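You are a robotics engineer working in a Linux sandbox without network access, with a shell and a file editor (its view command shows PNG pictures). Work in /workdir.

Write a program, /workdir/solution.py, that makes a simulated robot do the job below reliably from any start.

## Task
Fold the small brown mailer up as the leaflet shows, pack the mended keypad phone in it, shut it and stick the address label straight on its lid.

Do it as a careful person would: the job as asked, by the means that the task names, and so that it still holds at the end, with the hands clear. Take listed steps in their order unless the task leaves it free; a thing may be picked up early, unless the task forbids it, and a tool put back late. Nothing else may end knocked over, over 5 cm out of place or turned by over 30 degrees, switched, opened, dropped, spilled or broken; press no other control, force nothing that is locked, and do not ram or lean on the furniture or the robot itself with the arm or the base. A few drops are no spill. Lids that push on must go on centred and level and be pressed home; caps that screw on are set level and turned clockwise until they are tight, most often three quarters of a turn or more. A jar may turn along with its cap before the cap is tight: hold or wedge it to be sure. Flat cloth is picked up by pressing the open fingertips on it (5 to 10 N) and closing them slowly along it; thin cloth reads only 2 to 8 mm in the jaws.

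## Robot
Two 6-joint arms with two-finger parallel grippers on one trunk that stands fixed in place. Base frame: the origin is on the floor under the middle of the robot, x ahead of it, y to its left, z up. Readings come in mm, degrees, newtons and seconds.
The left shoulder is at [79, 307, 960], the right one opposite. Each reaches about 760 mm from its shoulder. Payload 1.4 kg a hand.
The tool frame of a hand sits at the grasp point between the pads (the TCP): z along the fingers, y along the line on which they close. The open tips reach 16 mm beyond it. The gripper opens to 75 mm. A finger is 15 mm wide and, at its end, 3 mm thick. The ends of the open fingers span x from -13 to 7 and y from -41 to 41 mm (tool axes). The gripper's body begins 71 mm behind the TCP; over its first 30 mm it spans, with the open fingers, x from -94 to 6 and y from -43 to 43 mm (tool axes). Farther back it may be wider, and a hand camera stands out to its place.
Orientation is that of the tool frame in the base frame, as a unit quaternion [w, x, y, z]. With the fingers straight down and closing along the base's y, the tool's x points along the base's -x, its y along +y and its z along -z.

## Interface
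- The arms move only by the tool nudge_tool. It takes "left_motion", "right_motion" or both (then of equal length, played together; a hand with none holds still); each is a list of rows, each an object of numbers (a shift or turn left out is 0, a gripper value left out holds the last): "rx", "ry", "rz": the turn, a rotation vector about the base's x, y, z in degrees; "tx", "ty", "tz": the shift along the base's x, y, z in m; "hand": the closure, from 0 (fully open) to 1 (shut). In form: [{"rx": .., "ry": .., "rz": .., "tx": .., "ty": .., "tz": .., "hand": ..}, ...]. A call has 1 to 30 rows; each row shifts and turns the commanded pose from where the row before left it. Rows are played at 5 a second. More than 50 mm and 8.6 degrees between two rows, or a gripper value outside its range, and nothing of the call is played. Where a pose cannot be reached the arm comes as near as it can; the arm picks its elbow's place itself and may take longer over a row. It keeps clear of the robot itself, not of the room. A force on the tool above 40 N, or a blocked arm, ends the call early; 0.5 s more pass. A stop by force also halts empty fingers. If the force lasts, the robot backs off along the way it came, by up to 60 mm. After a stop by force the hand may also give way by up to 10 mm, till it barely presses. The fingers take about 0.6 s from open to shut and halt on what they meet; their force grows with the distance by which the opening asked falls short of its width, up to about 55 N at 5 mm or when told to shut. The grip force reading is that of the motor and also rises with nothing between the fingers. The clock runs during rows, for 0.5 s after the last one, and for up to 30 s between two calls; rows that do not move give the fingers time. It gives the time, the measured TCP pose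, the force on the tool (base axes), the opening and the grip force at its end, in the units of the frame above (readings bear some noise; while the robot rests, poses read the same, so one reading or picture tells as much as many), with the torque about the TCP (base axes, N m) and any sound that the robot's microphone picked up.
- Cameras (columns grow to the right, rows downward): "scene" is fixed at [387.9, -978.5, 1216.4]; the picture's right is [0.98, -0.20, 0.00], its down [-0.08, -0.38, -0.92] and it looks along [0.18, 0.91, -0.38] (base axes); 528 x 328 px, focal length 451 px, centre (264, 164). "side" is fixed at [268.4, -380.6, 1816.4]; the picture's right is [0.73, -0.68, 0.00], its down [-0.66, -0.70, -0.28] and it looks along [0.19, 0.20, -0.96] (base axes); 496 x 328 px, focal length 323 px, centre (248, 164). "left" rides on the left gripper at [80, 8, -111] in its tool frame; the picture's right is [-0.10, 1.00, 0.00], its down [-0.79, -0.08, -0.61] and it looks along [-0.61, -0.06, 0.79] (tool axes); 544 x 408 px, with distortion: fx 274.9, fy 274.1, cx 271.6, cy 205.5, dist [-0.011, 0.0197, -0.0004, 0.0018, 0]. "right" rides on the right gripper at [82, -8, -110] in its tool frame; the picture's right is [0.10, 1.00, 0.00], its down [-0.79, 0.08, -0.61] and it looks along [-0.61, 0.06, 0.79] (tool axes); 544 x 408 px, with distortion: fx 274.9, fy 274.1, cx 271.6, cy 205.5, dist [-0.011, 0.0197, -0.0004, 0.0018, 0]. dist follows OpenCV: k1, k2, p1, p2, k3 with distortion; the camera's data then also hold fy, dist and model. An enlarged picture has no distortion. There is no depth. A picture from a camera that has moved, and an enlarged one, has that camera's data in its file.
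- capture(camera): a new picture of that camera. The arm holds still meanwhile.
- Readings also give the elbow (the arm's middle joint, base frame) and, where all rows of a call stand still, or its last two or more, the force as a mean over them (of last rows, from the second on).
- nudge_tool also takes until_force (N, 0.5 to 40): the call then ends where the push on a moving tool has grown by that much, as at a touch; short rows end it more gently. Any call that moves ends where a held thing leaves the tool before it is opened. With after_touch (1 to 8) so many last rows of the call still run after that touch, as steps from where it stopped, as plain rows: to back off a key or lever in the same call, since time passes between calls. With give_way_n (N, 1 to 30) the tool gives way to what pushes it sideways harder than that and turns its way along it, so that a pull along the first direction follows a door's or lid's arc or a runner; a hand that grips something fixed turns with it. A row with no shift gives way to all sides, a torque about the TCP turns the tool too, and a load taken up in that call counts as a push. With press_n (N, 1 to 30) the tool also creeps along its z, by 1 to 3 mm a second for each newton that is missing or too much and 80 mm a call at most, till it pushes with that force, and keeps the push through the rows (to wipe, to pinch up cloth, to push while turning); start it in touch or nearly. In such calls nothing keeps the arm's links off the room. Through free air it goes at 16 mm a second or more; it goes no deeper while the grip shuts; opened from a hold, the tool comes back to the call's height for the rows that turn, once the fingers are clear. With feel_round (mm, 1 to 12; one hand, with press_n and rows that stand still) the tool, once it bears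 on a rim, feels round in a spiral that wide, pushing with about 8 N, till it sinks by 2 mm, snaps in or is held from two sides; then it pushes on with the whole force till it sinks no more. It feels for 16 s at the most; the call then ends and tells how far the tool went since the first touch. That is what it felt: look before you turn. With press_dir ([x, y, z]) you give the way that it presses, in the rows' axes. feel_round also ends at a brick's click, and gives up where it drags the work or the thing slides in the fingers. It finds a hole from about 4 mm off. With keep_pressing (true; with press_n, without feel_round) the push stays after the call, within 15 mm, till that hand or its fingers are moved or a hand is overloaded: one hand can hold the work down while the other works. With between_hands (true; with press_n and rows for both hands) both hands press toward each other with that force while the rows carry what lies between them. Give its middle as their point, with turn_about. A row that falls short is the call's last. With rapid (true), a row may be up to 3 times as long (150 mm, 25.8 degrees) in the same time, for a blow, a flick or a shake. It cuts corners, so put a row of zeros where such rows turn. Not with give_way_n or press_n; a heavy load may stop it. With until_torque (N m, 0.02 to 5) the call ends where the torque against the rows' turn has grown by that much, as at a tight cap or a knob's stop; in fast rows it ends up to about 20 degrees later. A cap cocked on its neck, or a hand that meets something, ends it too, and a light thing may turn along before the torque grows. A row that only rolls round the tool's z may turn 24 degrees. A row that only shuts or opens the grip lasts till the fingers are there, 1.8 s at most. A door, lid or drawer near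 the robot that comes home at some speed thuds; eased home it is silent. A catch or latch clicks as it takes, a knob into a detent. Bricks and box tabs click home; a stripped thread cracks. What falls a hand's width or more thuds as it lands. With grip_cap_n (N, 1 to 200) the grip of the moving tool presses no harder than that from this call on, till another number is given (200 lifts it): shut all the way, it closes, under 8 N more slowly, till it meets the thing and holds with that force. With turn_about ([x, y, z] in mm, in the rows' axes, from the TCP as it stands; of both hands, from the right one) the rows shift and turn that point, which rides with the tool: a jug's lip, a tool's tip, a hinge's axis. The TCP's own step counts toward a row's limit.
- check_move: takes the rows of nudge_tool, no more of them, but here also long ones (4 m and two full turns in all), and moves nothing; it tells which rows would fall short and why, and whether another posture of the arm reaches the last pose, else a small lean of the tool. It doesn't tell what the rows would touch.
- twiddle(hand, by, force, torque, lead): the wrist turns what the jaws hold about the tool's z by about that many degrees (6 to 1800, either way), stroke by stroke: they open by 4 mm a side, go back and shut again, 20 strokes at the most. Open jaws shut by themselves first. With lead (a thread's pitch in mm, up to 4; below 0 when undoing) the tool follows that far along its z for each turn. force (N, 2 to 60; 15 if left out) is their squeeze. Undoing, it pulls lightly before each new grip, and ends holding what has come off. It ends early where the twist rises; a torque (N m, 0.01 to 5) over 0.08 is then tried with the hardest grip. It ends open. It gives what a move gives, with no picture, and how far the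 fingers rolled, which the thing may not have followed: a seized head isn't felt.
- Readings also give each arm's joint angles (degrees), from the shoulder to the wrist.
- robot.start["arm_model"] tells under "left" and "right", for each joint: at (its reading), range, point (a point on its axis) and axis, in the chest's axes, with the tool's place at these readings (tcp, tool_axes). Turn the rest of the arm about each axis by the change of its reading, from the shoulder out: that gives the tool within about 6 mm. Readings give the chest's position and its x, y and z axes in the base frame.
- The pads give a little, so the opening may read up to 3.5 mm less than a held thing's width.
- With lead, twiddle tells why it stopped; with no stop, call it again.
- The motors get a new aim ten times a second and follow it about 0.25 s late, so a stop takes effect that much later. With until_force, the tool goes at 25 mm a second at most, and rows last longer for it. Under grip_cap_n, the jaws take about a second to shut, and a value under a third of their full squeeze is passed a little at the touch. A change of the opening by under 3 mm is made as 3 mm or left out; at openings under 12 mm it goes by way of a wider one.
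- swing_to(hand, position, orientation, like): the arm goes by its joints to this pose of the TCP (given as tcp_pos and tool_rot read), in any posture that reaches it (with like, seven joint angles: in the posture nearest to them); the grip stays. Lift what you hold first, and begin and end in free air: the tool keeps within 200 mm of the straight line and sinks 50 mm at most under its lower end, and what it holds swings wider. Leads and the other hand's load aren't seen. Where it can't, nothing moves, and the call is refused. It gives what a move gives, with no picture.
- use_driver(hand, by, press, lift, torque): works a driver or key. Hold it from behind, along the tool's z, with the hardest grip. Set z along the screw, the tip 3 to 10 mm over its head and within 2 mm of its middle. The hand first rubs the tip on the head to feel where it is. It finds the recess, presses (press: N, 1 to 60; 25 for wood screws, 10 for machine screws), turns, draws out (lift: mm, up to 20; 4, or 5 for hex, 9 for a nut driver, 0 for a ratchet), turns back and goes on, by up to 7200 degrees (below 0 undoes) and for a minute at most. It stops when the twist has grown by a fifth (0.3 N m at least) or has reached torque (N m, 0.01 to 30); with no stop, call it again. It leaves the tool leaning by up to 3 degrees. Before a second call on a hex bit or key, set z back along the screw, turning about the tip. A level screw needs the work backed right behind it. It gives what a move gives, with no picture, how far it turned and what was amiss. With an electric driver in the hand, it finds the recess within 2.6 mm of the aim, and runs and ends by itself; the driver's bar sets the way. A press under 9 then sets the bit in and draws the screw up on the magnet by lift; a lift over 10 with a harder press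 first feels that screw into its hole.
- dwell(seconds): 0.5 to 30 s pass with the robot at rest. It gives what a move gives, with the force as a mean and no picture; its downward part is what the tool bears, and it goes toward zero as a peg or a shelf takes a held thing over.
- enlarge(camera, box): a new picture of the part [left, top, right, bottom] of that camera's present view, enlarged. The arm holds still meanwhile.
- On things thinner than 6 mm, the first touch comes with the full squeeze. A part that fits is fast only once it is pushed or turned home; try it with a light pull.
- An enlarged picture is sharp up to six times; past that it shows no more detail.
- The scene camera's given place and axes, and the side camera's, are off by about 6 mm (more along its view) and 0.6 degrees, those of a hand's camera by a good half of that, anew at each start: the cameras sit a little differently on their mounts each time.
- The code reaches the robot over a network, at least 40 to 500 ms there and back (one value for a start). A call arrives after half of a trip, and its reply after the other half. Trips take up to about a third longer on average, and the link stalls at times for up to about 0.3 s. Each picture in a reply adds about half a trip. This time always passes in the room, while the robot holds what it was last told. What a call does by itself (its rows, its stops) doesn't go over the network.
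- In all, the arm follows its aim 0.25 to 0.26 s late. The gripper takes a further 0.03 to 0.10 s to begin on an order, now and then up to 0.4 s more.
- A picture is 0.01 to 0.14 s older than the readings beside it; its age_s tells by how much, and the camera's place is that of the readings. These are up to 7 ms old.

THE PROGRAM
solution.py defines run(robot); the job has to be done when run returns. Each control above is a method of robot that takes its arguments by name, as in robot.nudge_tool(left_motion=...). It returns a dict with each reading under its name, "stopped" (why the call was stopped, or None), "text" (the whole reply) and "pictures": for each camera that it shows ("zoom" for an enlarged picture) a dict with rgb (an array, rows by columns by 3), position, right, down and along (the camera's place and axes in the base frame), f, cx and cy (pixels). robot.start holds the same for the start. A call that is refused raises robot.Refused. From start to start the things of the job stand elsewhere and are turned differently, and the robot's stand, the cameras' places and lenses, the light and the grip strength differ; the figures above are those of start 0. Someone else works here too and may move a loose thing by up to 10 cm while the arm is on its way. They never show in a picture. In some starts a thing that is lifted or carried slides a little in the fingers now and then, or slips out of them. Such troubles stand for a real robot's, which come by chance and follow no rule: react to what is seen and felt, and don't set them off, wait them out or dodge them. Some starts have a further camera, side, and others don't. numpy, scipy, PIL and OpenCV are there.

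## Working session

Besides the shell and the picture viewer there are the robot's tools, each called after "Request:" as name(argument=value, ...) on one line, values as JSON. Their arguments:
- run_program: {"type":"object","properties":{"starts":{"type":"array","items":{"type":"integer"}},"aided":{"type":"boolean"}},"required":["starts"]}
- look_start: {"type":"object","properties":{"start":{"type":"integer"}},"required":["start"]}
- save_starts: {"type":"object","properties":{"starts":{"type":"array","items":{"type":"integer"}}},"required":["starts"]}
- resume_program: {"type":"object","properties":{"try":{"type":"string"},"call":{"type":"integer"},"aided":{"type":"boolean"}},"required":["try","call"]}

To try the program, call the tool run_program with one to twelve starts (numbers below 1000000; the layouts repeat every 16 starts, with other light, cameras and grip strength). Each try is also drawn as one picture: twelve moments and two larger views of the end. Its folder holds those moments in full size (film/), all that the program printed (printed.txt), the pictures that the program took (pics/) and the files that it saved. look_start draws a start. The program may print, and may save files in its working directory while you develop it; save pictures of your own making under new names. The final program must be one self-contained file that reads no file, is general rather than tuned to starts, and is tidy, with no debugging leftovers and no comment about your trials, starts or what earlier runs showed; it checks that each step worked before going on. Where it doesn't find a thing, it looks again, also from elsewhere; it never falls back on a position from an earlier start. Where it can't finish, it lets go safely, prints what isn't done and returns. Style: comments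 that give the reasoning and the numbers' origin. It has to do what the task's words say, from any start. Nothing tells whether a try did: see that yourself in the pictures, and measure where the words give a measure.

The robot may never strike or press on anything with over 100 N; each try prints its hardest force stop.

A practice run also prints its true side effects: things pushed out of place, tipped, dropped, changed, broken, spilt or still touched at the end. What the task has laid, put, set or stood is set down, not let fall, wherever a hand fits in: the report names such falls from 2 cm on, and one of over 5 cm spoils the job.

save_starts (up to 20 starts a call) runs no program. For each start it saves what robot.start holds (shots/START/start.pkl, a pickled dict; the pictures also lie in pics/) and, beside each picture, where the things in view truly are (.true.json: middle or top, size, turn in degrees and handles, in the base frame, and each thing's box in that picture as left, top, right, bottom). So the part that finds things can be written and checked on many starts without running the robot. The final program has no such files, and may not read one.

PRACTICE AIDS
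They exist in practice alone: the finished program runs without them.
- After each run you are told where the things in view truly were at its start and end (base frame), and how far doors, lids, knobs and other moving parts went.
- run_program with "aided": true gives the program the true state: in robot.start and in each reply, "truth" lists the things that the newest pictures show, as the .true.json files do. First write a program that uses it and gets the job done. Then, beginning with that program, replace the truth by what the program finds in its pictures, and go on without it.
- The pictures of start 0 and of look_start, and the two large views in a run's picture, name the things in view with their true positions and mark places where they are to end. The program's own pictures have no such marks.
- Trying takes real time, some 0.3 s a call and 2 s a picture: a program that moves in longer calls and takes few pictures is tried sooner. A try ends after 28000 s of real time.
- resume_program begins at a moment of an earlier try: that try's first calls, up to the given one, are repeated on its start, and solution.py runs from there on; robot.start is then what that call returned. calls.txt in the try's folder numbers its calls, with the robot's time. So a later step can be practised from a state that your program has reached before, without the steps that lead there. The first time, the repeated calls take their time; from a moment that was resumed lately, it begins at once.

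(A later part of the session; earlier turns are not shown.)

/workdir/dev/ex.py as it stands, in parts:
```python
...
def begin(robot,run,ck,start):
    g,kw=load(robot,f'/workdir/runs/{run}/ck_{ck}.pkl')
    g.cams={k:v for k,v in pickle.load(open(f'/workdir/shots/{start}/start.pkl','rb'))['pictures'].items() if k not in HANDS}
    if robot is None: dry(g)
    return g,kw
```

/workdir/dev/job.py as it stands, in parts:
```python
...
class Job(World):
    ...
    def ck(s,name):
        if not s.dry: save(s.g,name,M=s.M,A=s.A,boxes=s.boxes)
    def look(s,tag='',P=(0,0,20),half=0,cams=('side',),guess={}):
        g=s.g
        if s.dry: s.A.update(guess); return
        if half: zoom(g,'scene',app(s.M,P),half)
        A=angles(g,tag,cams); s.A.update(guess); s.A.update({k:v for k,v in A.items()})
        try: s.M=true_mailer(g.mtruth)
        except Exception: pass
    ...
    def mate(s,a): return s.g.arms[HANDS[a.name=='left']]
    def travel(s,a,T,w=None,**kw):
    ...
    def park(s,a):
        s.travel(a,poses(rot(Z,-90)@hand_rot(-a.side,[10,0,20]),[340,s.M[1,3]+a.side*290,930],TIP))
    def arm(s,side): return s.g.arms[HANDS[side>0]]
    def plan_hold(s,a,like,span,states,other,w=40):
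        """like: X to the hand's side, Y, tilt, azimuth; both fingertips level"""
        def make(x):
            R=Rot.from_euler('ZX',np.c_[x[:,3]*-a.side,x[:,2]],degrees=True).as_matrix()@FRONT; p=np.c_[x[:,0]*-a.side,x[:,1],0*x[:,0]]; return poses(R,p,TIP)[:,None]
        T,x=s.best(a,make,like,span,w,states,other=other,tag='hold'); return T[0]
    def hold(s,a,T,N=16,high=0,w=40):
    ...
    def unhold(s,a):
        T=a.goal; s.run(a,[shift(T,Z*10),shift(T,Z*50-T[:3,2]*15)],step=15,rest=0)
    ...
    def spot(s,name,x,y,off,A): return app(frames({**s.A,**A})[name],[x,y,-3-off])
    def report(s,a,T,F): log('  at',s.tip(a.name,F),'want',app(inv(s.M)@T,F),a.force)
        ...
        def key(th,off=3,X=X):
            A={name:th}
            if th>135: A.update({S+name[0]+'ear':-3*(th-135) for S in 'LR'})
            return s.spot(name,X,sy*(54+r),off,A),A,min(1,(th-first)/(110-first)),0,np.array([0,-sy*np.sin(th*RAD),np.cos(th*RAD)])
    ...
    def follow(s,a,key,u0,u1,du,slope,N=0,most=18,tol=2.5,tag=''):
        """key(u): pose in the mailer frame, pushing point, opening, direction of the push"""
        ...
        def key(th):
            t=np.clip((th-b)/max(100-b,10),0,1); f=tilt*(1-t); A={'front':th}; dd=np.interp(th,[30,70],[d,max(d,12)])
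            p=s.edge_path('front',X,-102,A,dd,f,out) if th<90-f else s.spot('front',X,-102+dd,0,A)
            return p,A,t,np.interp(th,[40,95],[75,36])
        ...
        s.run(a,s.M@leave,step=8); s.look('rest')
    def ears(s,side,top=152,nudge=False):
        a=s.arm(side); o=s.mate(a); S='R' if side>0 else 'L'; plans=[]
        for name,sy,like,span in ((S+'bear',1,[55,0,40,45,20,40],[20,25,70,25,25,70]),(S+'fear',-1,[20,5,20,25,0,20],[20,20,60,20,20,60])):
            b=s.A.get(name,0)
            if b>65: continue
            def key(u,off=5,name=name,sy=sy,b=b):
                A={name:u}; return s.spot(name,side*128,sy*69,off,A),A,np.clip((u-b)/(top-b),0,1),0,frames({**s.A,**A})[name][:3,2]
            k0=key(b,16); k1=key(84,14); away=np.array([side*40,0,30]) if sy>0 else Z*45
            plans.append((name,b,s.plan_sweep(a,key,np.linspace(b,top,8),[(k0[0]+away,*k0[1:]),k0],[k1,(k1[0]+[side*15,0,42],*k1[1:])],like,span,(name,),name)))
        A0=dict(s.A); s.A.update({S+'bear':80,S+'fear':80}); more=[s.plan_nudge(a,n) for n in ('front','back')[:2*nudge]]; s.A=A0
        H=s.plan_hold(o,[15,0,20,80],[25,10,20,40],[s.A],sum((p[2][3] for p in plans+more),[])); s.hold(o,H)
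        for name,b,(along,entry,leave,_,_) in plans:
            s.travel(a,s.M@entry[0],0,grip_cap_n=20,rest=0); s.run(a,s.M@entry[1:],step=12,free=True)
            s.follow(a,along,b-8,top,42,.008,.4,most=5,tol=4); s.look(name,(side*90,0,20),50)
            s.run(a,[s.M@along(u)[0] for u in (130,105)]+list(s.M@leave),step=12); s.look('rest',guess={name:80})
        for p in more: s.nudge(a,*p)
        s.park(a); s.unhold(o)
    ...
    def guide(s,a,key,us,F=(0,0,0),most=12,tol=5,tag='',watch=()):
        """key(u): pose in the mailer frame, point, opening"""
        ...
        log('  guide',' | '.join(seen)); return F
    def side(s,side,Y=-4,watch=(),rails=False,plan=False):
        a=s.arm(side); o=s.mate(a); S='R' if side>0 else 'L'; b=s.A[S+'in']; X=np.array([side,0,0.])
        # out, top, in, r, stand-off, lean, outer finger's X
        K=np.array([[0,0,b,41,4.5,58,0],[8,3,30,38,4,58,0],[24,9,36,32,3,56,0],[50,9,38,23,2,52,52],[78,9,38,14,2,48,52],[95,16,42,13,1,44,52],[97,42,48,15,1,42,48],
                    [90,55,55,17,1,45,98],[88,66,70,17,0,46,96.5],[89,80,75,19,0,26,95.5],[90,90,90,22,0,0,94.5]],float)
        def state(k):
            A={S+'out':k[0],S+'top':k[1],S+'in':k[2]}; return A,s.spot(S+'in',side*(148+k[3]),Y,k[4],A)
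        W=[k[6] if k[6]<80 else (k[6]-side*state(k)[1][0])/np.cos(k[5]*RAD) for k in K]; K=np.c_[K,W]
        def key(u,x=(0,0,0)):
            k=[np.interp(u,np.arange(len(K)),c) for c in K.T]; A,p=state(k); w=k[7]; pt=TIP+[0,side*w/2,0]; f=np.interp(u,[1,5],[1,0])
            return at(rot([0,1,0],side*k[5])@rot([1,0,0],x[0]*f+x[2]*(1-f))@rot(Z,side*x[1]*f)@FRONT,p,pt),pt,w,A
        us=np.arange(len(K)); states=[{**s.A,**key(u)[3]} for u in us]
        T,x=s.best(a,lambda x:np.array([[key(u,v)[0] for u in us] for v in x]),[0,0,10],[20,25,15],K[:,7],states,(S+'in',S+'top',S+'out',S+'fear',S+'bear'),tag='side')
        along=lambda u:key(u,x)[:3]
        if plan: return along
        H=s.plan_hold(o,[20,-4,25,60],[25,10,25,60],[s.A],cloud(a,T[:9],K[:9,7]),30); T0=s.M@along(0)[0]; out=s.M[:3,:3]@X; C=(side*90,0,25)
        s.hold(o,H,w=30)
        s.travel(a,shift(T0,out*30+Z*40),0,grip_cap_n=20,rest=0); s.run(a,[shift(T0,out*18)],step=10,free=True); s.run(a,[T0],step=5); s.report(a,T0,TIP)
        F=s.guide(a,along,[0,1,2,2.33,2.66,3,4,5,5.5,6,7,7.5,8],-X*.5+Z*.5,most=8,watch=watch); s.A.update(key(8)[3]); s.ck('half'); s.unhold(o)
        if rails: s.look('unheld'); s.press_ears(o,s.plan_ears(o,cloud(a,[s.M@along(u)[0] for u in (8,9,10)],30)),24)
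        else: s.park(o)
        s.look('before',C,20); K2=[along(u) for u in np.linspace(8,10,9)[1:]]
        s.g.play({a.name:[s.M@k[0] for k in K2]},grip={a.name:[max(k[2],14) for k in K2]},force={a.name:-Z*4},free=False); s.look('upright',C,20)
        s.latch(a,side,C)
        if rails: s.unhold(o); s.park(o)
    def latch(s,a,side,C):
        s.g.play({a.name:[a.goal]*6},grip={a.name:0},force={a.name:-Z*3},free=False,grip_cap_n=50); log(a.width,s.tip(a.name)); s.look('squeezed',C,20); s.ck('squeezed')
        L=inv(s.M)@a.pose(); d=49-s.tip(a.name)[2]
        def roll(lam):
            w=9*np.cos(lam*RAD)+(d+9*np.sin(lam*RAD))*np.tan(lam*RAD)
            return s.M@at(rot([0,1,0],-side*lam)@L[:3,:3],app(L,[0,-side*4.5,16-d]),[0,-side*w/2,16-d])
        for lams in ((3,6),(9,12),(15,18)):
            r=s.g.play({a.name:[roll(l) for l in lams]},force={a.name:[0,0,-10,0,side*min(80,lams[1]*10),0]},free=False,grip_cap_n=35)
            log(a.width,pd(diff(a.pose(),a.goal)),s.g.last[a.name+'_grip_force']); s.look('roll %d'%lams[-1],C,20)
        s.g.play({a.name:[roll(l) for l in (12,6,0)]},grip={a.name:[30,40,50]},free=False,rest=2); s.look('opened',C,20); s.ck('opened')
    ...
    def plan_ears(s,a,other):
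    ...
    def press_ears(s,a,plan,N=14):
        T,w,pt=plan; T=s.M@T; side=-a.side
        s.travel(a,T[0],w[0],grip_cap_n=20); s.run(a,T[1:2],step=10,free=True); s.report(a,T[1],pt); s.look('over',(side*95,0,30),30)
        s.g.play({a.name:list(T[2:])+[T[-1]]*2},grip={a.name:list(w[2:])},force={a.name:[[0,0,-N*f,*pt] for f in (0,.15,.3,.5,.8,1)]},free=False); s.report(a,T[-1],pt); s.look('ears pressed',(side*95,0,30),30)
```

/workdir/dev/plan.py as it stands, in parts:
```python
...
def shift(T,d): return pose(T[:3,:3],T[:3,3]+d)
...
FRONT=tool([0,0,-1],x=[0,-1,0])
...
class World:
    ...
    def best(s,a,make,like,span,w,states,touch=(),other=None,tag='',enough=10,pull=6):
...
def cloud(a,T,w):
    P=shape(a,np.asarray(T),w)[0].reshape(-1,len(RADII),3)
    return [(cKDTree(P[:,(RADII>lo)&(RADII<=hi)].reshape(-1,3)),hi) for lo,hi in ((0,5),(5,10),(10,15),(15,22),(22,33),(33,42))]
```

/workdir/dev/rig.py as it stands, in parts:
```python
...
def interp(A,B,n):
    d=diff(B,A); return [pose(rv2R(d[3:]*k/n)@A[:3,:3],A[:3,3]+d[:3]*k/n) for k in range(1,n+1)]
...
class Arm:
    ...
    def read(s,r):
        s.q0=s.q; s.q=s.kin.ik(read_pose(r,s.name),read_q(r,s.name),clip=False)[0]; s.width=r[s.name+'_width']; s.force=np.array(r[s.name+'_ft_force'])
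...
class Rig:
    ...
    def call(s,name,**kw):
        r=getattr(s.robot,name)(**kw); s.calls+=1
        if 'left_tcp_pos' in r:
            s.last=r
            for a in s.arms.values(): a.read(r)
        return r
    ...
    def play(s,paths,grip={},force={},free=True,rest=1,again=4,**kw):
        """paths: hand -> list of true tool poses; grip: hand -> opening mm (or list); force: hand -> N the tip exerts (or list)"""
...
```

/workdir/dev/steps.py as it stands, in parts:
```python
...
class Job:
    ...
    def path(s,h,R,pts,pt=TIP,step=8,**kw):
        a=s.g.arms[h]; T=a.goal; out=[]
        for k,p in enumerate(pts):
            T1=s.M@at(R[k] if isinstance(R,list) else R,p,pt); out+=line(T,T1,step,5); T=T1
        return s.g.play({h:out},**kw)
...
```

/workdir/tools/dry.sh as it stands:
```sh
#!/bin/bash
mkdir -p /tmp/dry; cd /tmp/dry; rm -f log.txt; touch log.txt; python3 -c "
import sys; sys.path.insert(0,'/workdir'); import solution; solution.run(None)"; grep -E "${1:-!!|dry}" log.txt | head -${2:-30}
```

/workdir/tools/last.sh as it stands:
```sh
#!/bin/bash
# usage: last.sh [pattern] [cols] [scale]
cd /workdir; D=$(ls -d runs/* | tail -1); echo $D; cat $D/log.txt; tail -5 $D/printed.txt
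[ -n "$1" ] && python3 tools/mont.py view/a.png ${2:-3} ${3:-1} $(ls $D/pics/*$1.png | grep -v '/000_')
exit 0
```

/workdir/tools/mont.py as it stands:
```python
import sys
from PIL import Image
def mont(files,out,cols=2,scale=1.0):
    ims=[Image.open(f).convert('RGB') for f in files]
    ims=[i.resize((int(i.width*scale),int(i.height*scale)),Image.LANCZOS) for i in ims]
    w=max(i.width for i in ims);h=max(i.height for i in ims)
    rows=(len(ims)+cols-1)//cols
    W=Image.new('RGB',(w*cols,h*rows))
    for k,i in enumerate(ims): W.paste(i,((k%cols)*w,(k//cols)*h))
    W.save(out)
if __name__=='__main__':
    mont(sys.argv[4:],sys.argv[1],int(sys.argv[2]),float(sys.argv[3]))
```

View /workdir/view/a.png

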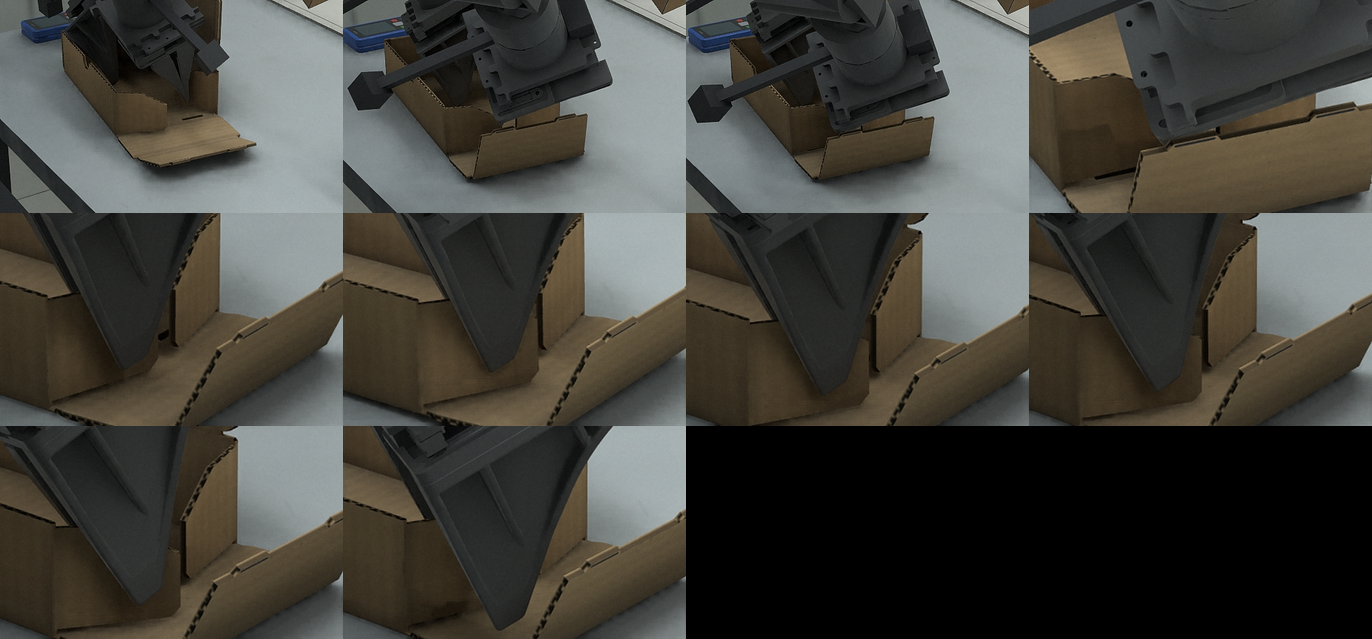

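```bash
cd /workdir && python3 - <<'E'
s=open('dev/job.py').read()
s=s.replace("if b>65: continue","if b>84: continue").replace("def ears(s,side,top=152,","def ears(s,side,top=162,")
s=s.replace("most=5,tol=4); s.look(name,(side*90,0,20),50)","most=5,tol=3); s.g.call('dwell',seconds=6); s.look(name,(side*90,0,20),50)")
s=s.replace("k1=key(84,14)","k1=key(90,14)").replace("guess={name:80}","guess={name:90}")
open('dev/job.py','w').write(s)
E
cat > solution.py <<'E'
import sys; sys.path.insert(0,'/workdir/dev')
from job import *
def run(robot):
    g,kw=begin(robot,'049_start10','ears',10); j=Job(g,**kw)
    j.ears(1); j.park(g.left); j.ck('ears')
    j.side(1,watch=(2,5,7))
E
tools/dry.sh 'plan|!!|room|aim|want|dry|Lin'
```

```text
  plan Rbear right [ 50  11 101  24  25 104] {'Rfear': 5, 'Rwing': 7, 'table': 11}
  plan Rfear right [22 25 44 21 -2 80] {'front': 4, 'tuck': 5, 'Rfear': 8}
  plan hold left [34  0 39 68] {'tuck': -4, 'other': -4, 'Lin': -4}
  hold [-31.3   2.3   4.7] want [-33.6   0.5   0. ] [0. 0. 0.] [  1.8  -1.3 -18.9]
  dry #448 gap 23 (58,59) margins 55 64 [ 16.9  36.9 116.2   4.8  57.2 -55.1] [ 43.2  40.9 107.9  -4.7  87.6 -54. ]
  dry #449 gap 12 (58,59) margins 55 64 [ 16.9  36.9 116.2   4.8  57.2 -55.1] [ 44.5  43.1 103.5  -0.9  92.  -54.2]
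  dry #455 gap 8 (58,61) margins 55 63 [ 16.9  36.9 116.2   4.8  57.2 -55.1] [ 42.   45.   90.9  25.4  76.9 -18.7]
  dry #456 gap 7 (58,60) margins 55 58 [ 16.9  36.9 116.2   4.8  57.2 -55.1] [ 42.4  46.7  87.5  29.6  73.8 -23.3]
  plan side right [ 7 -1 25] {'Rwing': 4, 'label': 4, 'Rtop': 11}
  plan hold left [19 -4 28 11] {'front': 9, 'lid': 13, 'tuck': 14}
  hold [-19.6  -0.7   3.8] want [-19.5  -3.9  -0. ] [0. 0. 0.] [  1.1  -0.3 -16.1]
  at [189.5  -3.5   6.5] want [188.7  -4.    6.2] [0. 0. 0.]
```

Request:
resume_program(try="049_start10", call=441, aided=true)

```text
start 10: the program ran to its end; ended at 760 s after 83 calls; force stops 0; side effects: post box right inner is still touched; post box right front ear is still touched; post box right dust is still touched; picture: runs/050_start10/film.png
truly, at the start (base frame, mm): small brown mailer middle [401.0, 29.0, 741.0], turned -82.0 degrees; mended keypad phone middle [525.0, 246.0, 748.0], turned -43.0 degrees; small brown mailer inside top [405.0, 29.0, 743.0], turned -82.0 degrees; address label middle [524.0, -251.0, 815.0], turned -97.0 degrees; small brown mailer left inner wall middle [376.0, 199.0, 741.0], turned to 0.0 degrees (shut 90.0, open 0.0); small brown mailer left wall top middle [380.0, 172.0, 741.0], turned to 0.0 degrees (shut 90.0, open 0.0); label feeder middle [562.0, -256.0, 777.0], turned -97.0 degrees; small brown mailer left front ear middle [309.0, 130.0, 741.0], turned to -0.0 degrees (shut 90.0, open 0.0); small brown mailer left outer wall middle [384.0, 145.0, 741.0], turned to 0.0 degrees (shut 90.0, open 0.0); small brown mailer right inner wall middle [425.0, -141.0, 741.0], turned to 0.0 degrees (shut 90.0, open 0.0); small brown mailer right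 front ear middle [341.0, -94.0, 741.0], turned to -0.0 degrees (shut 90.0, open 0.0); small brown mailer right wall top middle [421.0, -115.0, 741.0], turned to 0.0 degrees (shut 90.0, open 0.0); small brown mailer left back ear middle [461.0, 151.0, 741.0], turned to 0.0 degrees (shut 90.0, open 0.0)
truly, at the end (base frame, mm): small brown mailer middle [449.0, 178.0, 742.0], turned -94.0 degrees; mended keypad phone middle [448.0, 312.0, 748.0], turned 1.0 degrees; small brown mailer inside top [453.0, 178.0, 743.0], turned -94.0 degrees; address label middle [524.0, -251.0, 815.0], turned -97.0 degrees; small brown mailer right wall top middle [439.0, 51.0, 781.0], turned to 1.4 degrees (shut 90.0, open 0.0); small brown mailer right inner wall middle [438.0, 41.0, 805.0], turned to 19.9 degrees (shut 90.0, open 0.0); small brown mailer right outer wall middle [441.0, 69.0, 760.0], turned to 49.2 degrees (shut 90.0, open 0.0); small brown mailer right front ear middle [411.0, 93.0, 764.0], turned to 96.2 degrees (shut 90.0, open 0.0); small brown mailer right back ear middle [474.0, 83.0, 765.0], turned to 84.2 degrees (shut 90.0, open 0.0); small brown mailer right lid wing middle [488.0, 80.0, 844.0], turned to 41.8 degrees (shut 90.0, open 0.0); small brown mailer front wall middle [395.0, 182.0, 765.0], turned to 89.7 degrees (shut 90.0, open 0.0); small brown mailer back wall middle [504.0, 174.0, 766.0], turned to 87.6 degrees (shut 90.0, open 0.0); small brown mailer lid middle [506.0, 173.0, 842.0], turned to 0.9 degrees (shut 90.0, open 0.0); small brown mailer tuck flap middle [508.0, 173.0, 915.0], turned to -0.9 degrees (shut 90.0, open 0.0); small brown mailer left inner wall middle [456.0, 264.0, 767.0], turned to 101.5 degrees (shut 90.0, open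 0.0); small brown mailer left wall top middle [456.0, 268.0, 790.0], turned to 77.4 degrees (shut 90.0, open 0.0)
truly, parts that move: small brown mailer left inner wall turns from 90 (shut) to 0 (open) degrees: 0 at the start, 0 to 102.3 on the way, 101.5 at the end; small brown mailer left wall top turns from 90 (shut) to 0 (open) degrees: 0 at the start, 0 to 78.1 on the way, 77.4 at the end; small brown mailer left front ear turns from 90 (shut) to 0 (open) degrees: -0 at the start, -0 to 89.5 on the way, 89.5 at the end; small brown mailer left outer wall turns from 90 (shut) to 0 (open) degrees: 0 at the start, 0 to 89.7 on the way, 89.5 at the end; small brown mailer right inner wall turns from 90 (shut) to 0 (open) degrees: 0 at the start, -4.1 to 72 on the way, 19.9 at the end; small brown mailer right front ear turns from 90 (shut) to 0 (open) degrees: -0 at the start, -0 to 134.8 on the way, 96.2 at the end; small brown mailer right wall top turns from 90 (shut) to 0 (open) degrees: 0 at the start, -2 to 14.3 on the way, 1.4 at the end; small brown mailer left back ear turns from 90 (shut) to 0 (open) degrees: 0 at the start, 0 to 0 on the way, 0 at the end
```

```bash
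cd /workdir && tools/last.sh zoom 4 0.65 | grep -v plan | sed 's/ | seen.*//' | cut -c1-330
```

```text
runs/050_start10
  hold [-28.2   3.    4.3] want [-33.6   0.5   0. ] [-4.4  2.3 21.1] [  1.6  -0.8 -16.5]
  follow  108>121(0.7N e-9 p5 f-0.3) 150>151(0.3N e-1 p10 f-2.2) 162>158(0.2N e3 p15 f-2.7)
   [Rbear #452] ([432.0, 91.0, 741.0], -95.0, 0) Lfear=89 Lin=101 Lout=89 Ltop=77 Rbear=134 Rfear=71 Rwing=20 back=88 front=89
   [rest #454] ([432.0, 91.0, 741.0], -95.0, 0) Lfear=89 Lin=101 Lout=89 Ltop=77 Rbear=78 Rfear=71 Rin=19 Rwing=20 back=88 front=89
  follow  105>113(0.7N e-6 p10 f-0.0) 147>125(0.3N e16 p9 f2.8) 162>125(2.2N e24 p13 f5.7) 162>127(3.9N e21 p13 f6.8) 162>129(5.0N e20 p12 f7.8) 162>132(5.0N e19 p12 f7.7) 162>132(5.0N e18 p12 f7.6) 162>134(5.0N e18 p12 f7.6)
   [Rfear #467] ([432.0, 91.0, 741.0], -95.0, 0) Lfear=89 Lin=101 Lout=89 Ltop=77 Rbear=78 Rfear=134 Rin=19 Rwing=20 back=88 front=89
   [rest #469] ([432.0, 91.0, 741.0], -95.0, 0) Lfear=89 Lin=101 Lout=89 Ltop=77 Rbear=78 Rfear=90 Rin=19 Rwing=20 back=88 front=89
== checkpoint ears call 472 t 703.6
  hold [-13.7  -4.1   2. ] want [-17.1  -3.2   0. ] [-1.1  0.3 20.8] [  1.8  -0.4 -17.1]
  at [188.4   0.1   6. ] want [188.7  -4.    6.2] [-3.8 -1.3  4. ]
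  guide 1.0:F-0,0 e0,5 w0 | 2.0:F0,1 e-2,3 w0
   [u 2 #482] ([431.0, 91.0, 741.0], -95.0, 0) Lfear=89 Lin=101 Lout=89 Ltop=77 Rbear=78 Rfear=90 Rin=43 Rout=17 Rtop=9 Rwing=20 back=88 front=89
  guide 2.3:F0,2 e-2,4 w-0 | 2.7:F0,2 e0,3 w0 | 3.0:F0,2 e1,-0 w0 | 4.0:F1,3 e1,1 w0 | 5.0:F1,3 e-3,4 w0
   [u 5 #489] ([431.0, 91.0, 741.0], -95.0, 0) Lfear=89 Lin=101 Lout=89 Ltop=77 Rbear=83 Rfear=90 Rin=37 Rout=46 Rwing=22 back=87 front=89
  guide 5.5:F1,3 e-6,4 w-0 | 6.0:F-0,3 e-6,3 w-1 | 7.0:F-1,2 e-9,6 w1 | 7.0:F-3,2 e-8,5 w1
   [u 7 #495] ([431.0, 91.0, 741.0], -95.0, 0) Lfear=89 Lin=101 Lout=89 Ltop=77 Rbear=85 Rfear=90 Rin=34 Rout=57 Rwing=22 back=87 front=89
  note#499 stopped in row 2 (right hand): the held thing left the tool; the commanded pose is now the measured one
  guide 7.5:F-4,1 e-10,8 w-1 | 7.5:F-5,1 e-10,8 w-1 | 7.5:F-7,1 e-9,7 w-1 | 8.0:F-8,1 e-6,5 w-0 | 8.0:F-8,1 e-6,5 w0 | 8.0:F-8,1 e-5,5 w0
== checkpoint half call 502 t 740.9
   [before #506] ([436.0, 139.0, 757.0], -95.0, 10) Lfear=89 Lin=101 Rbear=79 Rfear=90 Rin=33 Rout=29 Rtop=-1 Rwing=22 back=87 front=89
   [upright #509] ([440.0, 192.0, 748.0], -89.0, 4) Lin=101 Ltop=77 Rbear=83 Rfear=90 Rin=32 Rout=49 Rtop=7 Rwing=43 back=86 front=89 lid=-6
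5.8 [125.2 -12.3  34.2]
   [squeezed #512] ([443.0, 173.0, 742.0], -93.0, 1) Lin=101 Ltop=77 Rbear=87 Rfear=90 Rin=4 Rout=74 Rtop=4 Rwing=42 back=86 front=89 lid=-2
== checkpoint squeezed call 512 t 751.1
2.7 [ 1.2  8.6  1.9  0.6 -0.8  0.6] 31.4
   [roll 6 #515] ([447.0, 169.0, 741.0], -94.0, 0) Lin=101 Ltop=77 Rbear=89 Rfear=92 Rin=-3 Rout=88 Rtop=3 Rwing=74 back=84 front=89 lid=-5
3.3 [-0.3 12.6  2.3  1.9 -0.1  0.9] 33.6
   [roll 12 #518] ([447.0, 168.0, 741.0], -94.0, 0) Lin=101 Ltop=77 Rbear=92 Rfear=94 Rin=-4 Rout=90 Rtop=6 Rwing=83 back=84 front=89 lid=-4
4.3 [-0.6 13.9  3.3  3.   0.2  0.5] 34.8
   [roll 18 #521] ([447.0, 168.0, 741.0], -94.0, 0) Lin=101 Ltop=77 Rbear=96 Rfear=100 Rin=-2 Rout=90 Rtop=10 Rwing=93 back=84 front=89 lid=-4
   [opened #524] ([449.0, 178.0, 742.0], -94.0, 0) Lin=101 Ltop=77 Rbear=84 Rfear=96 Rin=19 Rout=49 Rtop=1 Rwing=41 back=87 front=89
== checkpoint opened call 524 t 759.2
```

View /workdir/view/a.png

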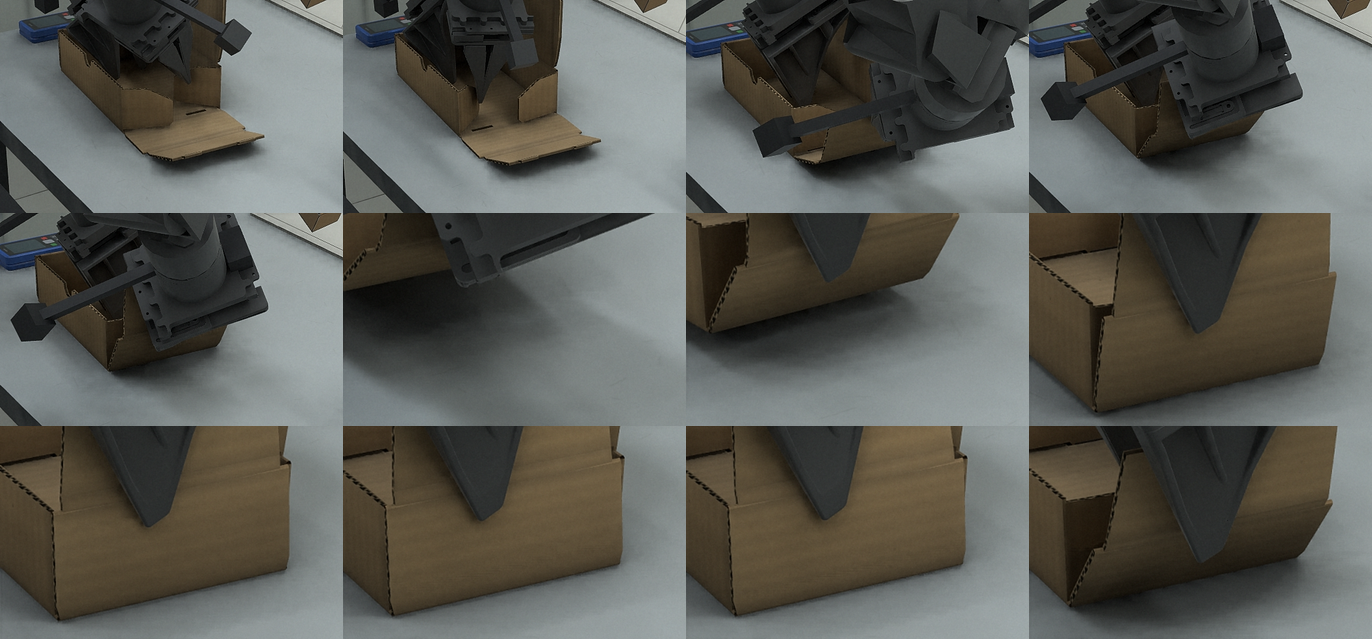

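```bash
cd /workdir && python3 - <<'E'
s=open('dev/job.py').read()
i=s.index("    def side(s,"); k=s.index("    def latch")
s=s[:i]+'''    def lift_side(s,side,Y=-6):
        a=s.arm(side); o=s.mate(a); S='R' if side>0 else 'L'; b=s.A[S+'in']; X=np.array([side,0,0.]); lean=38
        d0=min((s.spot(S+'in',side*194.3,Y,0,{})[2]+1)/np.cos(lean*RAD),14)
        # out, in, lean, opening, overlap, stand-off
        K=np.array([[0,b,lean,60,d0,0],[4,(b+46)/2,lean,55,d0,0],[6,46,lean,45,d0+2,0],[6,46,lean,24,24,0],[6,46,lean,3,24,0],[30,40,20,3,24,0],[55,32,3,3,24,0],[78,22,-10,3,24,0]],float)
        def key(u,x):
            k=[np.interp(u,np.arange(len(K)),c) for c in K.T]; A={S+'out':k[0],S+'top':0,S+'in':k[1]}; pt=np.array([0,-side*k[3]/2,16-k[4]]); p=s.spot(S+'in',side*194.3,Y,0,A)
            n=np.cross(p-s.spot(S+('in' if u<3 else 'out'),side*(148 if u<3 else 93),Y,-1.5,A),[0,side,0]); f=np.interp(u,[4,7],[0,1])
            return at(rot([0,1,0],side*k[2])@rot([1,0,0],x[0]*(1-f)+x[1]*f)@FRONT,p,pt),pt,k[3]*(k[3]>3),n/np.linalg.norm(n),A
        us=np.arange(len(K)); states=[{**s.A,**key(u,(0,0))[4]} for u in us]
        T,x=s.best(a,lambda x:np.array([[key(u,v[[0,0]])[0] for u in us] for v in x]),[5],[20],K[:,3],states,(S+'in',S+'top',S+'out'),tag='lift')
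        along=lambda u:key(u,x[[0,0]])[:4]; P=lambda u:s.M@along(u)[0]
        H=s.plan_hold(o,[20,-4,25,60],[25,10,25,60],[s.A],cloud(a,T,K[:,3]),30); out=s.M[:3,:3]@X
        s.hold(o,H,w=30)
        s.travel(a,shift(T[0],out*22+Z*35),60,grip_cap_n=200,rest=0); s.run(a,[shift(T[0],out*16)],step=10,free=True); s.run(a,[T[0]],step=5); s.report(a,T[0],along(0)[1])
        s.follow(a,along,0,2,1,.8,.5,most=5,tol=3); s.look('scooped',(side*150,0,20),30)
        s.run(a,[P(3)],w=24,force=s.M[:3,:3]@along(3)[3]*1.5,rest=0); s.run(a,[P(4)],w=0,step=3,rest=4,grip_cap_n=30); log('  clamp',a.width); s.look('clamped',(side*150,0,20),30)
        s.follow(a,along,4,7,.75,.3,3,most=9,tol=3); s.g.call('dwell',seconds=3); s.look('lifted',(side*120,0,40),40)
        s.run(a,[P(6),P(5.4)],step=8,rest=0); s.g.play({a.name:[a.goal]*2},grip={a.name:45},free=False,rest=0); s.run(a,[shift(a.goal,-a.goal[:3,2]*45)],step=14)
        s.look('rest',(side*120,0,40),40,guess={S+'out':42,S+'in':30})
    def side(s,side,Y=-4,watch=(),rails=False,held=False):
        a=s.arm(side); o=s.mate(a); S='R' if side>0 else 'L'; b=[s.A[S+n] for n in ('out','top','in')]; X=np.array([side,0,0.])
        # out, top, in, r, stand-off, lean, outer finger's X
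        K=np.array([[*b,18,14,42,44],[*b,18,2,42,44],[78,b[1]+8,b[2]+6,15,2,44,50],[95,max(b[1]+8,16),max(b[2]+6,42),14,1,44,52],[97,42,48,15,1,42,48],
                    [90,55,55,17,1,45,98],[88,66,70,17,0,46,96.5],[89,72,85,20,0,26,95.5],[90,70,104,24,0,0,94.5]],float)
        def state(k):
            A={S+'out':k[0],S+'top':k[1],S+'in':k[2]}; return A,s.spot(S+'in',side*(148+k[3]),Y,k[4],A)
        W=[k[6] if k[6]<80 else (k[6]-side*state(k)[1][0])/np.cos(k[5]*RAD) for k in K]; K=np.c_[K,W]
        def key(u,x=(0,0,0)):
            k=[np.interp(u,np.arange(len(K)),c) for c in K.T]; A,p=state(k); w=k[7]; pt=TIP+[0,side*w/2,0]; f=np.interp(u,[1,4],[1,0])
            return at(rot([0,1,0],side*k[5])@rot([1,0,0],x[0]*f+x[2]*(1-f))@rot(Z,side*x[1]*f)@FRONT,p,pt),pt,w,A
        us=np.arange(len(K)); states=[{**s.A,**key(u)[3]} for u in us]
        T,x=s.best(a,lambda x:np.array([[key(u,v)[0] for u in us] for v in x]),[5,0,10],[20,20,15],K[:,7],states,(S+'in',S+'top',S+'out',S+'fear',S+'bear'),tag='side')
        along=lambda u:key(u,x)[:3]; out=s.M[:3,:3]@X; C=(side*90,0,25)
        if not held: s.hold(o,s.plan_hold(o,[20,-4,25,60],[25,10,25,60],[s.A],cloud(a,T[:7],K[:7,7]),30),w=30)
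        s.travel(a,shift(T[0],out*15+Z*20),W[0],grip_cap_n=20,rest=0); s.run(a,T[:1],step=10,free=True); s.report(a,T[0],along(0)[1])
        F=s.guide(a,along,[0,1,1.5,2,3,3.5,4,5,5.5,6],-X*.5,most=8,watch=watch); s.A.update(key(6)[3]); s.ck('half'); s.unhold(o)
        if rails: s.look('unheld'); s.press_ears(o,s.plan_ears(o,cloud(a,[s.M@along(u)[0] for u in (6,7,8)],30)),24)
        else: s.park(o)
        s.look('before',C,20); K2=[along(u) for u in np.linspace(6,8,9)[1:]]
        s.g.play({a.name:[s.M@k[0] for k in K2]},grip={a.name:[max(k[2],14) for k in K2]},force={a.name:-Z*4},free=False); s.look('upright',C,20)
        s.latch(a,side,C)
        if rails: s.unhold(o); s.park(o)
'''+s[k:]
open('dev/job.py','w').write(s)
E
cat > solution.py <<'E'
import sys; sys.path.insert(0,'/workdir/dev')
from job import *
def run(robot):
    g,kw=begin(robot,'050_start10','ears',10); j=Job(g,**kw)
    j.lift_side(1); j.ck('lifted')
    j.side(1,watch=(3,5),held=True)
E
tools/dry.sh 'plan|!!|room|aim|want|dry|Lin'
```

```text
  plan lift right [25] {'tuck': 5, 'Rwing': 9, 'Rin': 12}
  plan hold left [31  4 35 32] {'other': 6, 'front': 6, 'Lin': 6}
  hold [-29.7   8.5   4.8] want [-30.6   4.3   0. ] [0. 0. 0.] [  1.7  -1.1 -18.3]
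  at [193.1  -5.5  12.4] want [192.3  -6.   12.2] [0. 0. 0.]
  dry #486 gap 20 (84,84) margins 51 38 [ 23.7  33.2 123.8 -11.1  82.7 -13.3] [ 43.8  45.7  74.3  49.8 113.5  48.3]
  plan side right [ 7  1 25] {'Rwing': 3, 'lid': 10, 'tuck': 11}
  at [155.   -3.4  48.1] want [154.2  -4.   47.6] [0. 0. 0.]
```

Request:
resume_program(try="050_start10", call=472, aided=true)

```text
start 10: the program crashed; ended at 785 s after 70 calls; force stops 0; side effects: post phone on the floor; picture: runs/051_start10/film.png
truly, at the start (base frame, mm): small brown mailer middle [401.0, 29.0, 741.0], turned -82.0 degrees; mended keypad phone middle [525.0, 246.0, 748.0], turned -43.0 degrees; small brown mailer inside top [405.0, 29.0, 743.0], turned -82.0 degrees; address label middle [524.0, -251.0, 815.0], turned -97.0 degrees; small brown mailer left inner wall middle [376.0, 199.0, 741.0], turned to 0.0 degrees (shut 90.0, open 0.0); small brown mailer left wall top middle [380.0, 172.0, 741.0], turned to 0.0 degrees (shut 90.0, open 0.0); label feeder middle [562.0, -256.0, 777.0], turned -97.0 degrees; small brown mailer left front ear middle [309.0, 130.0, 741.0], turned to -0.0 degrees (shut 90.0, open 0.0); small brown mailer left outer wall middle [384.0, 145.0, 741.0], turned to 0.0 degrees (shut 90.0, open 0.0); small brown mailer right inner wall middle [425.0, -141.0, 741.0], turned to 0.0 degrees (shut 90.0, open 0.0); small brown mailer right front ear middle [341.0, -94.0, 741.0], turned to -0.0 degrees (shut 90.0, open 0.0); small brown mailer right wall top middle [421.0, -115.0, 741.0], turned to 0.0 degrees (shut 90.0, open 0.0); small brown mailer left back ear middle [461.0, 151.0, 741.0], turned to 0.0 degrees (shut 90.0, open 0.0)
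truly, at the end (base frame, mm): small brown mailer middle [419.0, 301.0, 741.0], turned -91.0 degrees; mended keypad phone middle [441.0, 677.0, 8.0], turned -143.0 degrees; small brown mailer inside top [423.0, 301.0, 743.0], turned -91.0 degrees; address label middle [524.0, -251.0, 815.0], turned -97.0 degrees; small brown mailer right inner wall middle [417.0, 155.0, 800.0], turned to 2.2 degrees (shut 90.0, open 0.0); small brown mailer right wall top middle [418.0, 172.0, 779.0], turned to 0.8 degrees (shut 90.0, open 0.0); small brown mailer right outer wall middle [418.0, 191.0, 759.0], turned to 47.2 degrees (shut 90.0, open 0.0); small brown mailer right front ear middle [387.0, 211.0, 764.0], turned to 90.0 degrees (shut 90.0, open 0.0); small brown mailer right back ear middle [450.0, 208.0, 765.0], turned to 84.4 degrees (shut 90.0, open 0.0); small brown mailer right lid wing middle [463.0, 207.0, 844.0], turned to 49.6 degrees (shut 90.0, open 0.0); small brown mailer left lid wing middle [479.0, 399.0, 843.0], turned to -1.4 degrees (shut 90.0, open 0.0); small brown mailer left wall top middle [421.0, 391.0, 790.0], turned to 77.4 degrees (shut 90.0, open 0.0); small brown mailer tuck flap middle [480.0, 300.0, 915.0], turned to -0.9 degrees (shut 90.0, open 0.0); small brown mailer left inner wall middle [420.0, 387.0, 767.0], turned to 101.5 degrees (shut 90.0, open 0.0); small brown mailer left outer wall middle [421.0, 394.0, 766.0], turned to 89.5 degrees (shut 90.0, open 0.0); small brown mailer lid middle [477.0, 300.0, 842.0], turned to -0.5 degrees (shut 90.0, open 0.0)
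truly, parts that move: small brown mailer left inner wall turns from 90 (shut) to 0 (open) degrees: 0 at the start, 0 to 101.6 on the way, 101.5 at the end; small brown mailer left wall top turns from 90 (shut) to 0 (open) degrees: 0 at the start, 0 to 77.5 on the way, 77.4 at the end; small brown mailer left front ear turns from 90 (shut) to 0 (open) degrees: -0 at the start, -0 to -0 on the way, -0 at the end; small brown mailer left outer wall turns from 90 (shut) to 0 (open) degrees: 0 at the start, 0 to 89.5 on the way, 89.5 at the end; small brown mailer right inner wall turns from 90 (shut) to 0 (open) degrees: 0 at the start, -13.3 to 37.1 on the way, 2.2 at the end; small brown mailer right front ear turns from 90 (shut) to 0 (open) degrees: -0 at the start, -0 to 134.8 on the way, 90 at the end; small brown mailer right wall top turns from 90 (shut) to 0 (open) degrees: 0 at the start, -2.4 to 9.3 on the way, 0.8 at the end; small brown mailer left back ear turns from 90 (shut) to 0 (open) degrees: 0 at the start, 0 to 89.5 on the way, 89.5 at the end
Traceback (most recent call last):
  File "solution.py", line 6, in run
    j.side(1,watch=(3,5),held=True)
    ~~~~~~^^^^^^^^^^^^^^^^^^^^^^^^^
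  File "/workdir/dev/job.py", line 299, in side
    s.latch(a,side,C)
    ~~~~~~~^^^^^^^^^^
  File "/workdir/dev/job.py", line 308, in latch
    r=s.g.play({a.name:[roll(l) for l in lams]},force={a.name:[0,0,-10,0,side*min(80,lams[1]*10),0]},free=False,grip_cap_n=35)
  File "/workdir/dev/rig.py", line 84, in play
    if a.worst>2: log('  !! %s short by %.0f'%(h,a.worst)); assert a.worst<15
                                                                   ^^^^^^^^^^
AssertionError
```

```bash
cd /workdir && tools/last.sh zoom 5 0.55 | grep -v plan | sed 's/ | seen.*//; s/L[a-z]*=[-0-9]* //g' | cut -c1-330
```

```text
runs/051_start10
  hold [-28.7   1.7   3.2] want [-30.6   4.3   0. ] [-5.6  1.7 22.8] [  1.7  -1.2 -16.1]
  at [193.3  -1.1  13.1] want [192.3  -6.   12.2] [-4.5 -2.1  2.5]
  follow  1>0(1.3N e2 p5 f0.8) 2>2(2.5N e-2 p5 f0.5)
   [scooped #482] ([431.0, 91.0, 741.0], -95.0, 0) Rbear=78 Rfear=90 Rin=36 Rout=9 Rtop=6 Rwing=20 back=88 front=89
  clamp 2.3
   [clamped #486] ([431.0, 91.0, 741.0], -95.0, 0) Rbear=78 Rfear=90 Rin=36 Rout=9 Rtop=6 back=88 front=89
  follow  4>4(3.2N e0 p6 f-0.8) 5>6(3.5N e-20 p5 f0.2) 6>6(2.1N e-2 p5 f0.9) 7>6(1.9N e8 p5 f2.0) 7>6(3.6N e8 p5 f3.4) 7>6(5.3N e7 p4 f5.2) 7>7(6.8N e-6 p3 f5.2)
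   [lifted #496] ([432.0, 91.0, 742.0], -94.0, 0) Rbear=90 Rfear=90 Rin=9 Rout=90 Rtop=-2 Rwing=88 back=84 front=89
   [rest #501] ([432.0, 91.0, 741.0], -94.0, 0) Rfear=90 Rin=24 Rout=40 Rtop=1 Rwing=48 back=87 front=89 lid=-1
== checkpoint lifted call 501 t 743.0
  at [154.5   2.7  49.3] want [156.7  -4.   43.7] [-4.3 -0.9  2.8]
  guide 1.0:F-0,-0 e1,-1 w1 | 1.5:F-0,0 e-0,7 w1 | 2.0:F0,1 e-6,7 w0 | 3.0:F-0,1 e-19,10 w1 | 3.0:F-2,1 e-18,10 w0 | 3.0:F-3,1 e-18,10 w0
   [u 3 #511] ([434.0, 94.0, 741.0], -94.0, 0) Rbear=93 Rfear=94 Rin=2 Rout=90 Rtop=2 Rwing=86 back=87 front=89
  guide 3.5:F-4,0 e-15,6 w-1 | 3.5:F-5,-0 e-15,6 w-1 | 3.5:F-7,-1 e-14,6 w-1 | 4.0:F-8,-1 e-11,1 w1 | 4.0:F-8,-2 e-11,1 w1 | 4.0:F-8,-2 e-11,1 w1 | 5.0:F-8,-2 e-8,-3 w-0
   [u 5 #520] ([444.0, 111.0, 741.0], -92.0, 0) Rbear=109 Rfear=110 Rin=-8 Rout=91 Rtop=6 Rwing=79 back=87 front=89
  guide 5.5:F-7,-3 e-12,-9 w1 | 5.5:F-7,-3 e-9,-9 w1 | 5.5:F-7,-3 e-9,-9 w1 | 6.0:F-7,-3 e-7,-12 w1 | 6.0:F-7,-4 e-6,-12 w1 | 6.0:F-7,-4 e-6,-12 w2
== checkpoint half call 526 t 769.8
   [before #530] ([419.0, 184.0, 741.0], -80.0, 0) Rbear=85 Rfear=90 Rin=-1 Rout=55 Rwing=49 back=88 front=89
  note#531 heard: thud
   [upright #533] ([415.0, 261.0, 742.0], -87.0, 0) Rbear=86 Rfear=90 Rin=5 Rout=61 Rtop=2 Rwing=49 back=88 front=89
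0.0 [173.3  -4.9  11.2]
   [squeezed #536] ([416.0, 269.0, 741.0], -88.0, 0) Rbear=85 Rfear=90 Rin=4 Rout=57 Rtop=1 Rwing=49 back=88 front=89
== checkpoint squeezed call 536 t 780.6
0.0 [ -7.3 -11.3 -10.2  -4.1   0.4   0.4] 40.1
   [roll 6 #539] ([417.0, 282.0, 741.0], -90.0, 0) Rbear=84 Rfear=90 Rin=3 Rout=50 Rtop=1 Rwing=49
0.0 [  1.6 -18.4  -5.7  -5.6  -1.4   1.6] 40.2
   [roll 12 #542] ([419.0, 301.0, 741.0], -91.0, 0) Rbear=84 Rfear=90 Rin=2 Rout=47 Rwing=49
  !! right short by 38
    r=s.g.play({a.name:[roll(l) for l in lams]},force={a.name:[0,0,-10,0,side*min(80,lams[1]*10),0]},free=False,grip_cap_n=35)
  File "/workdir/dev/rig.py", line 84, in play
    if a.worst>2: log('  !! %s short by %.0f'%(h,a.worst)); assert a.worst<15
                                                                   ^^^^^^^^^^
AssertionError
```

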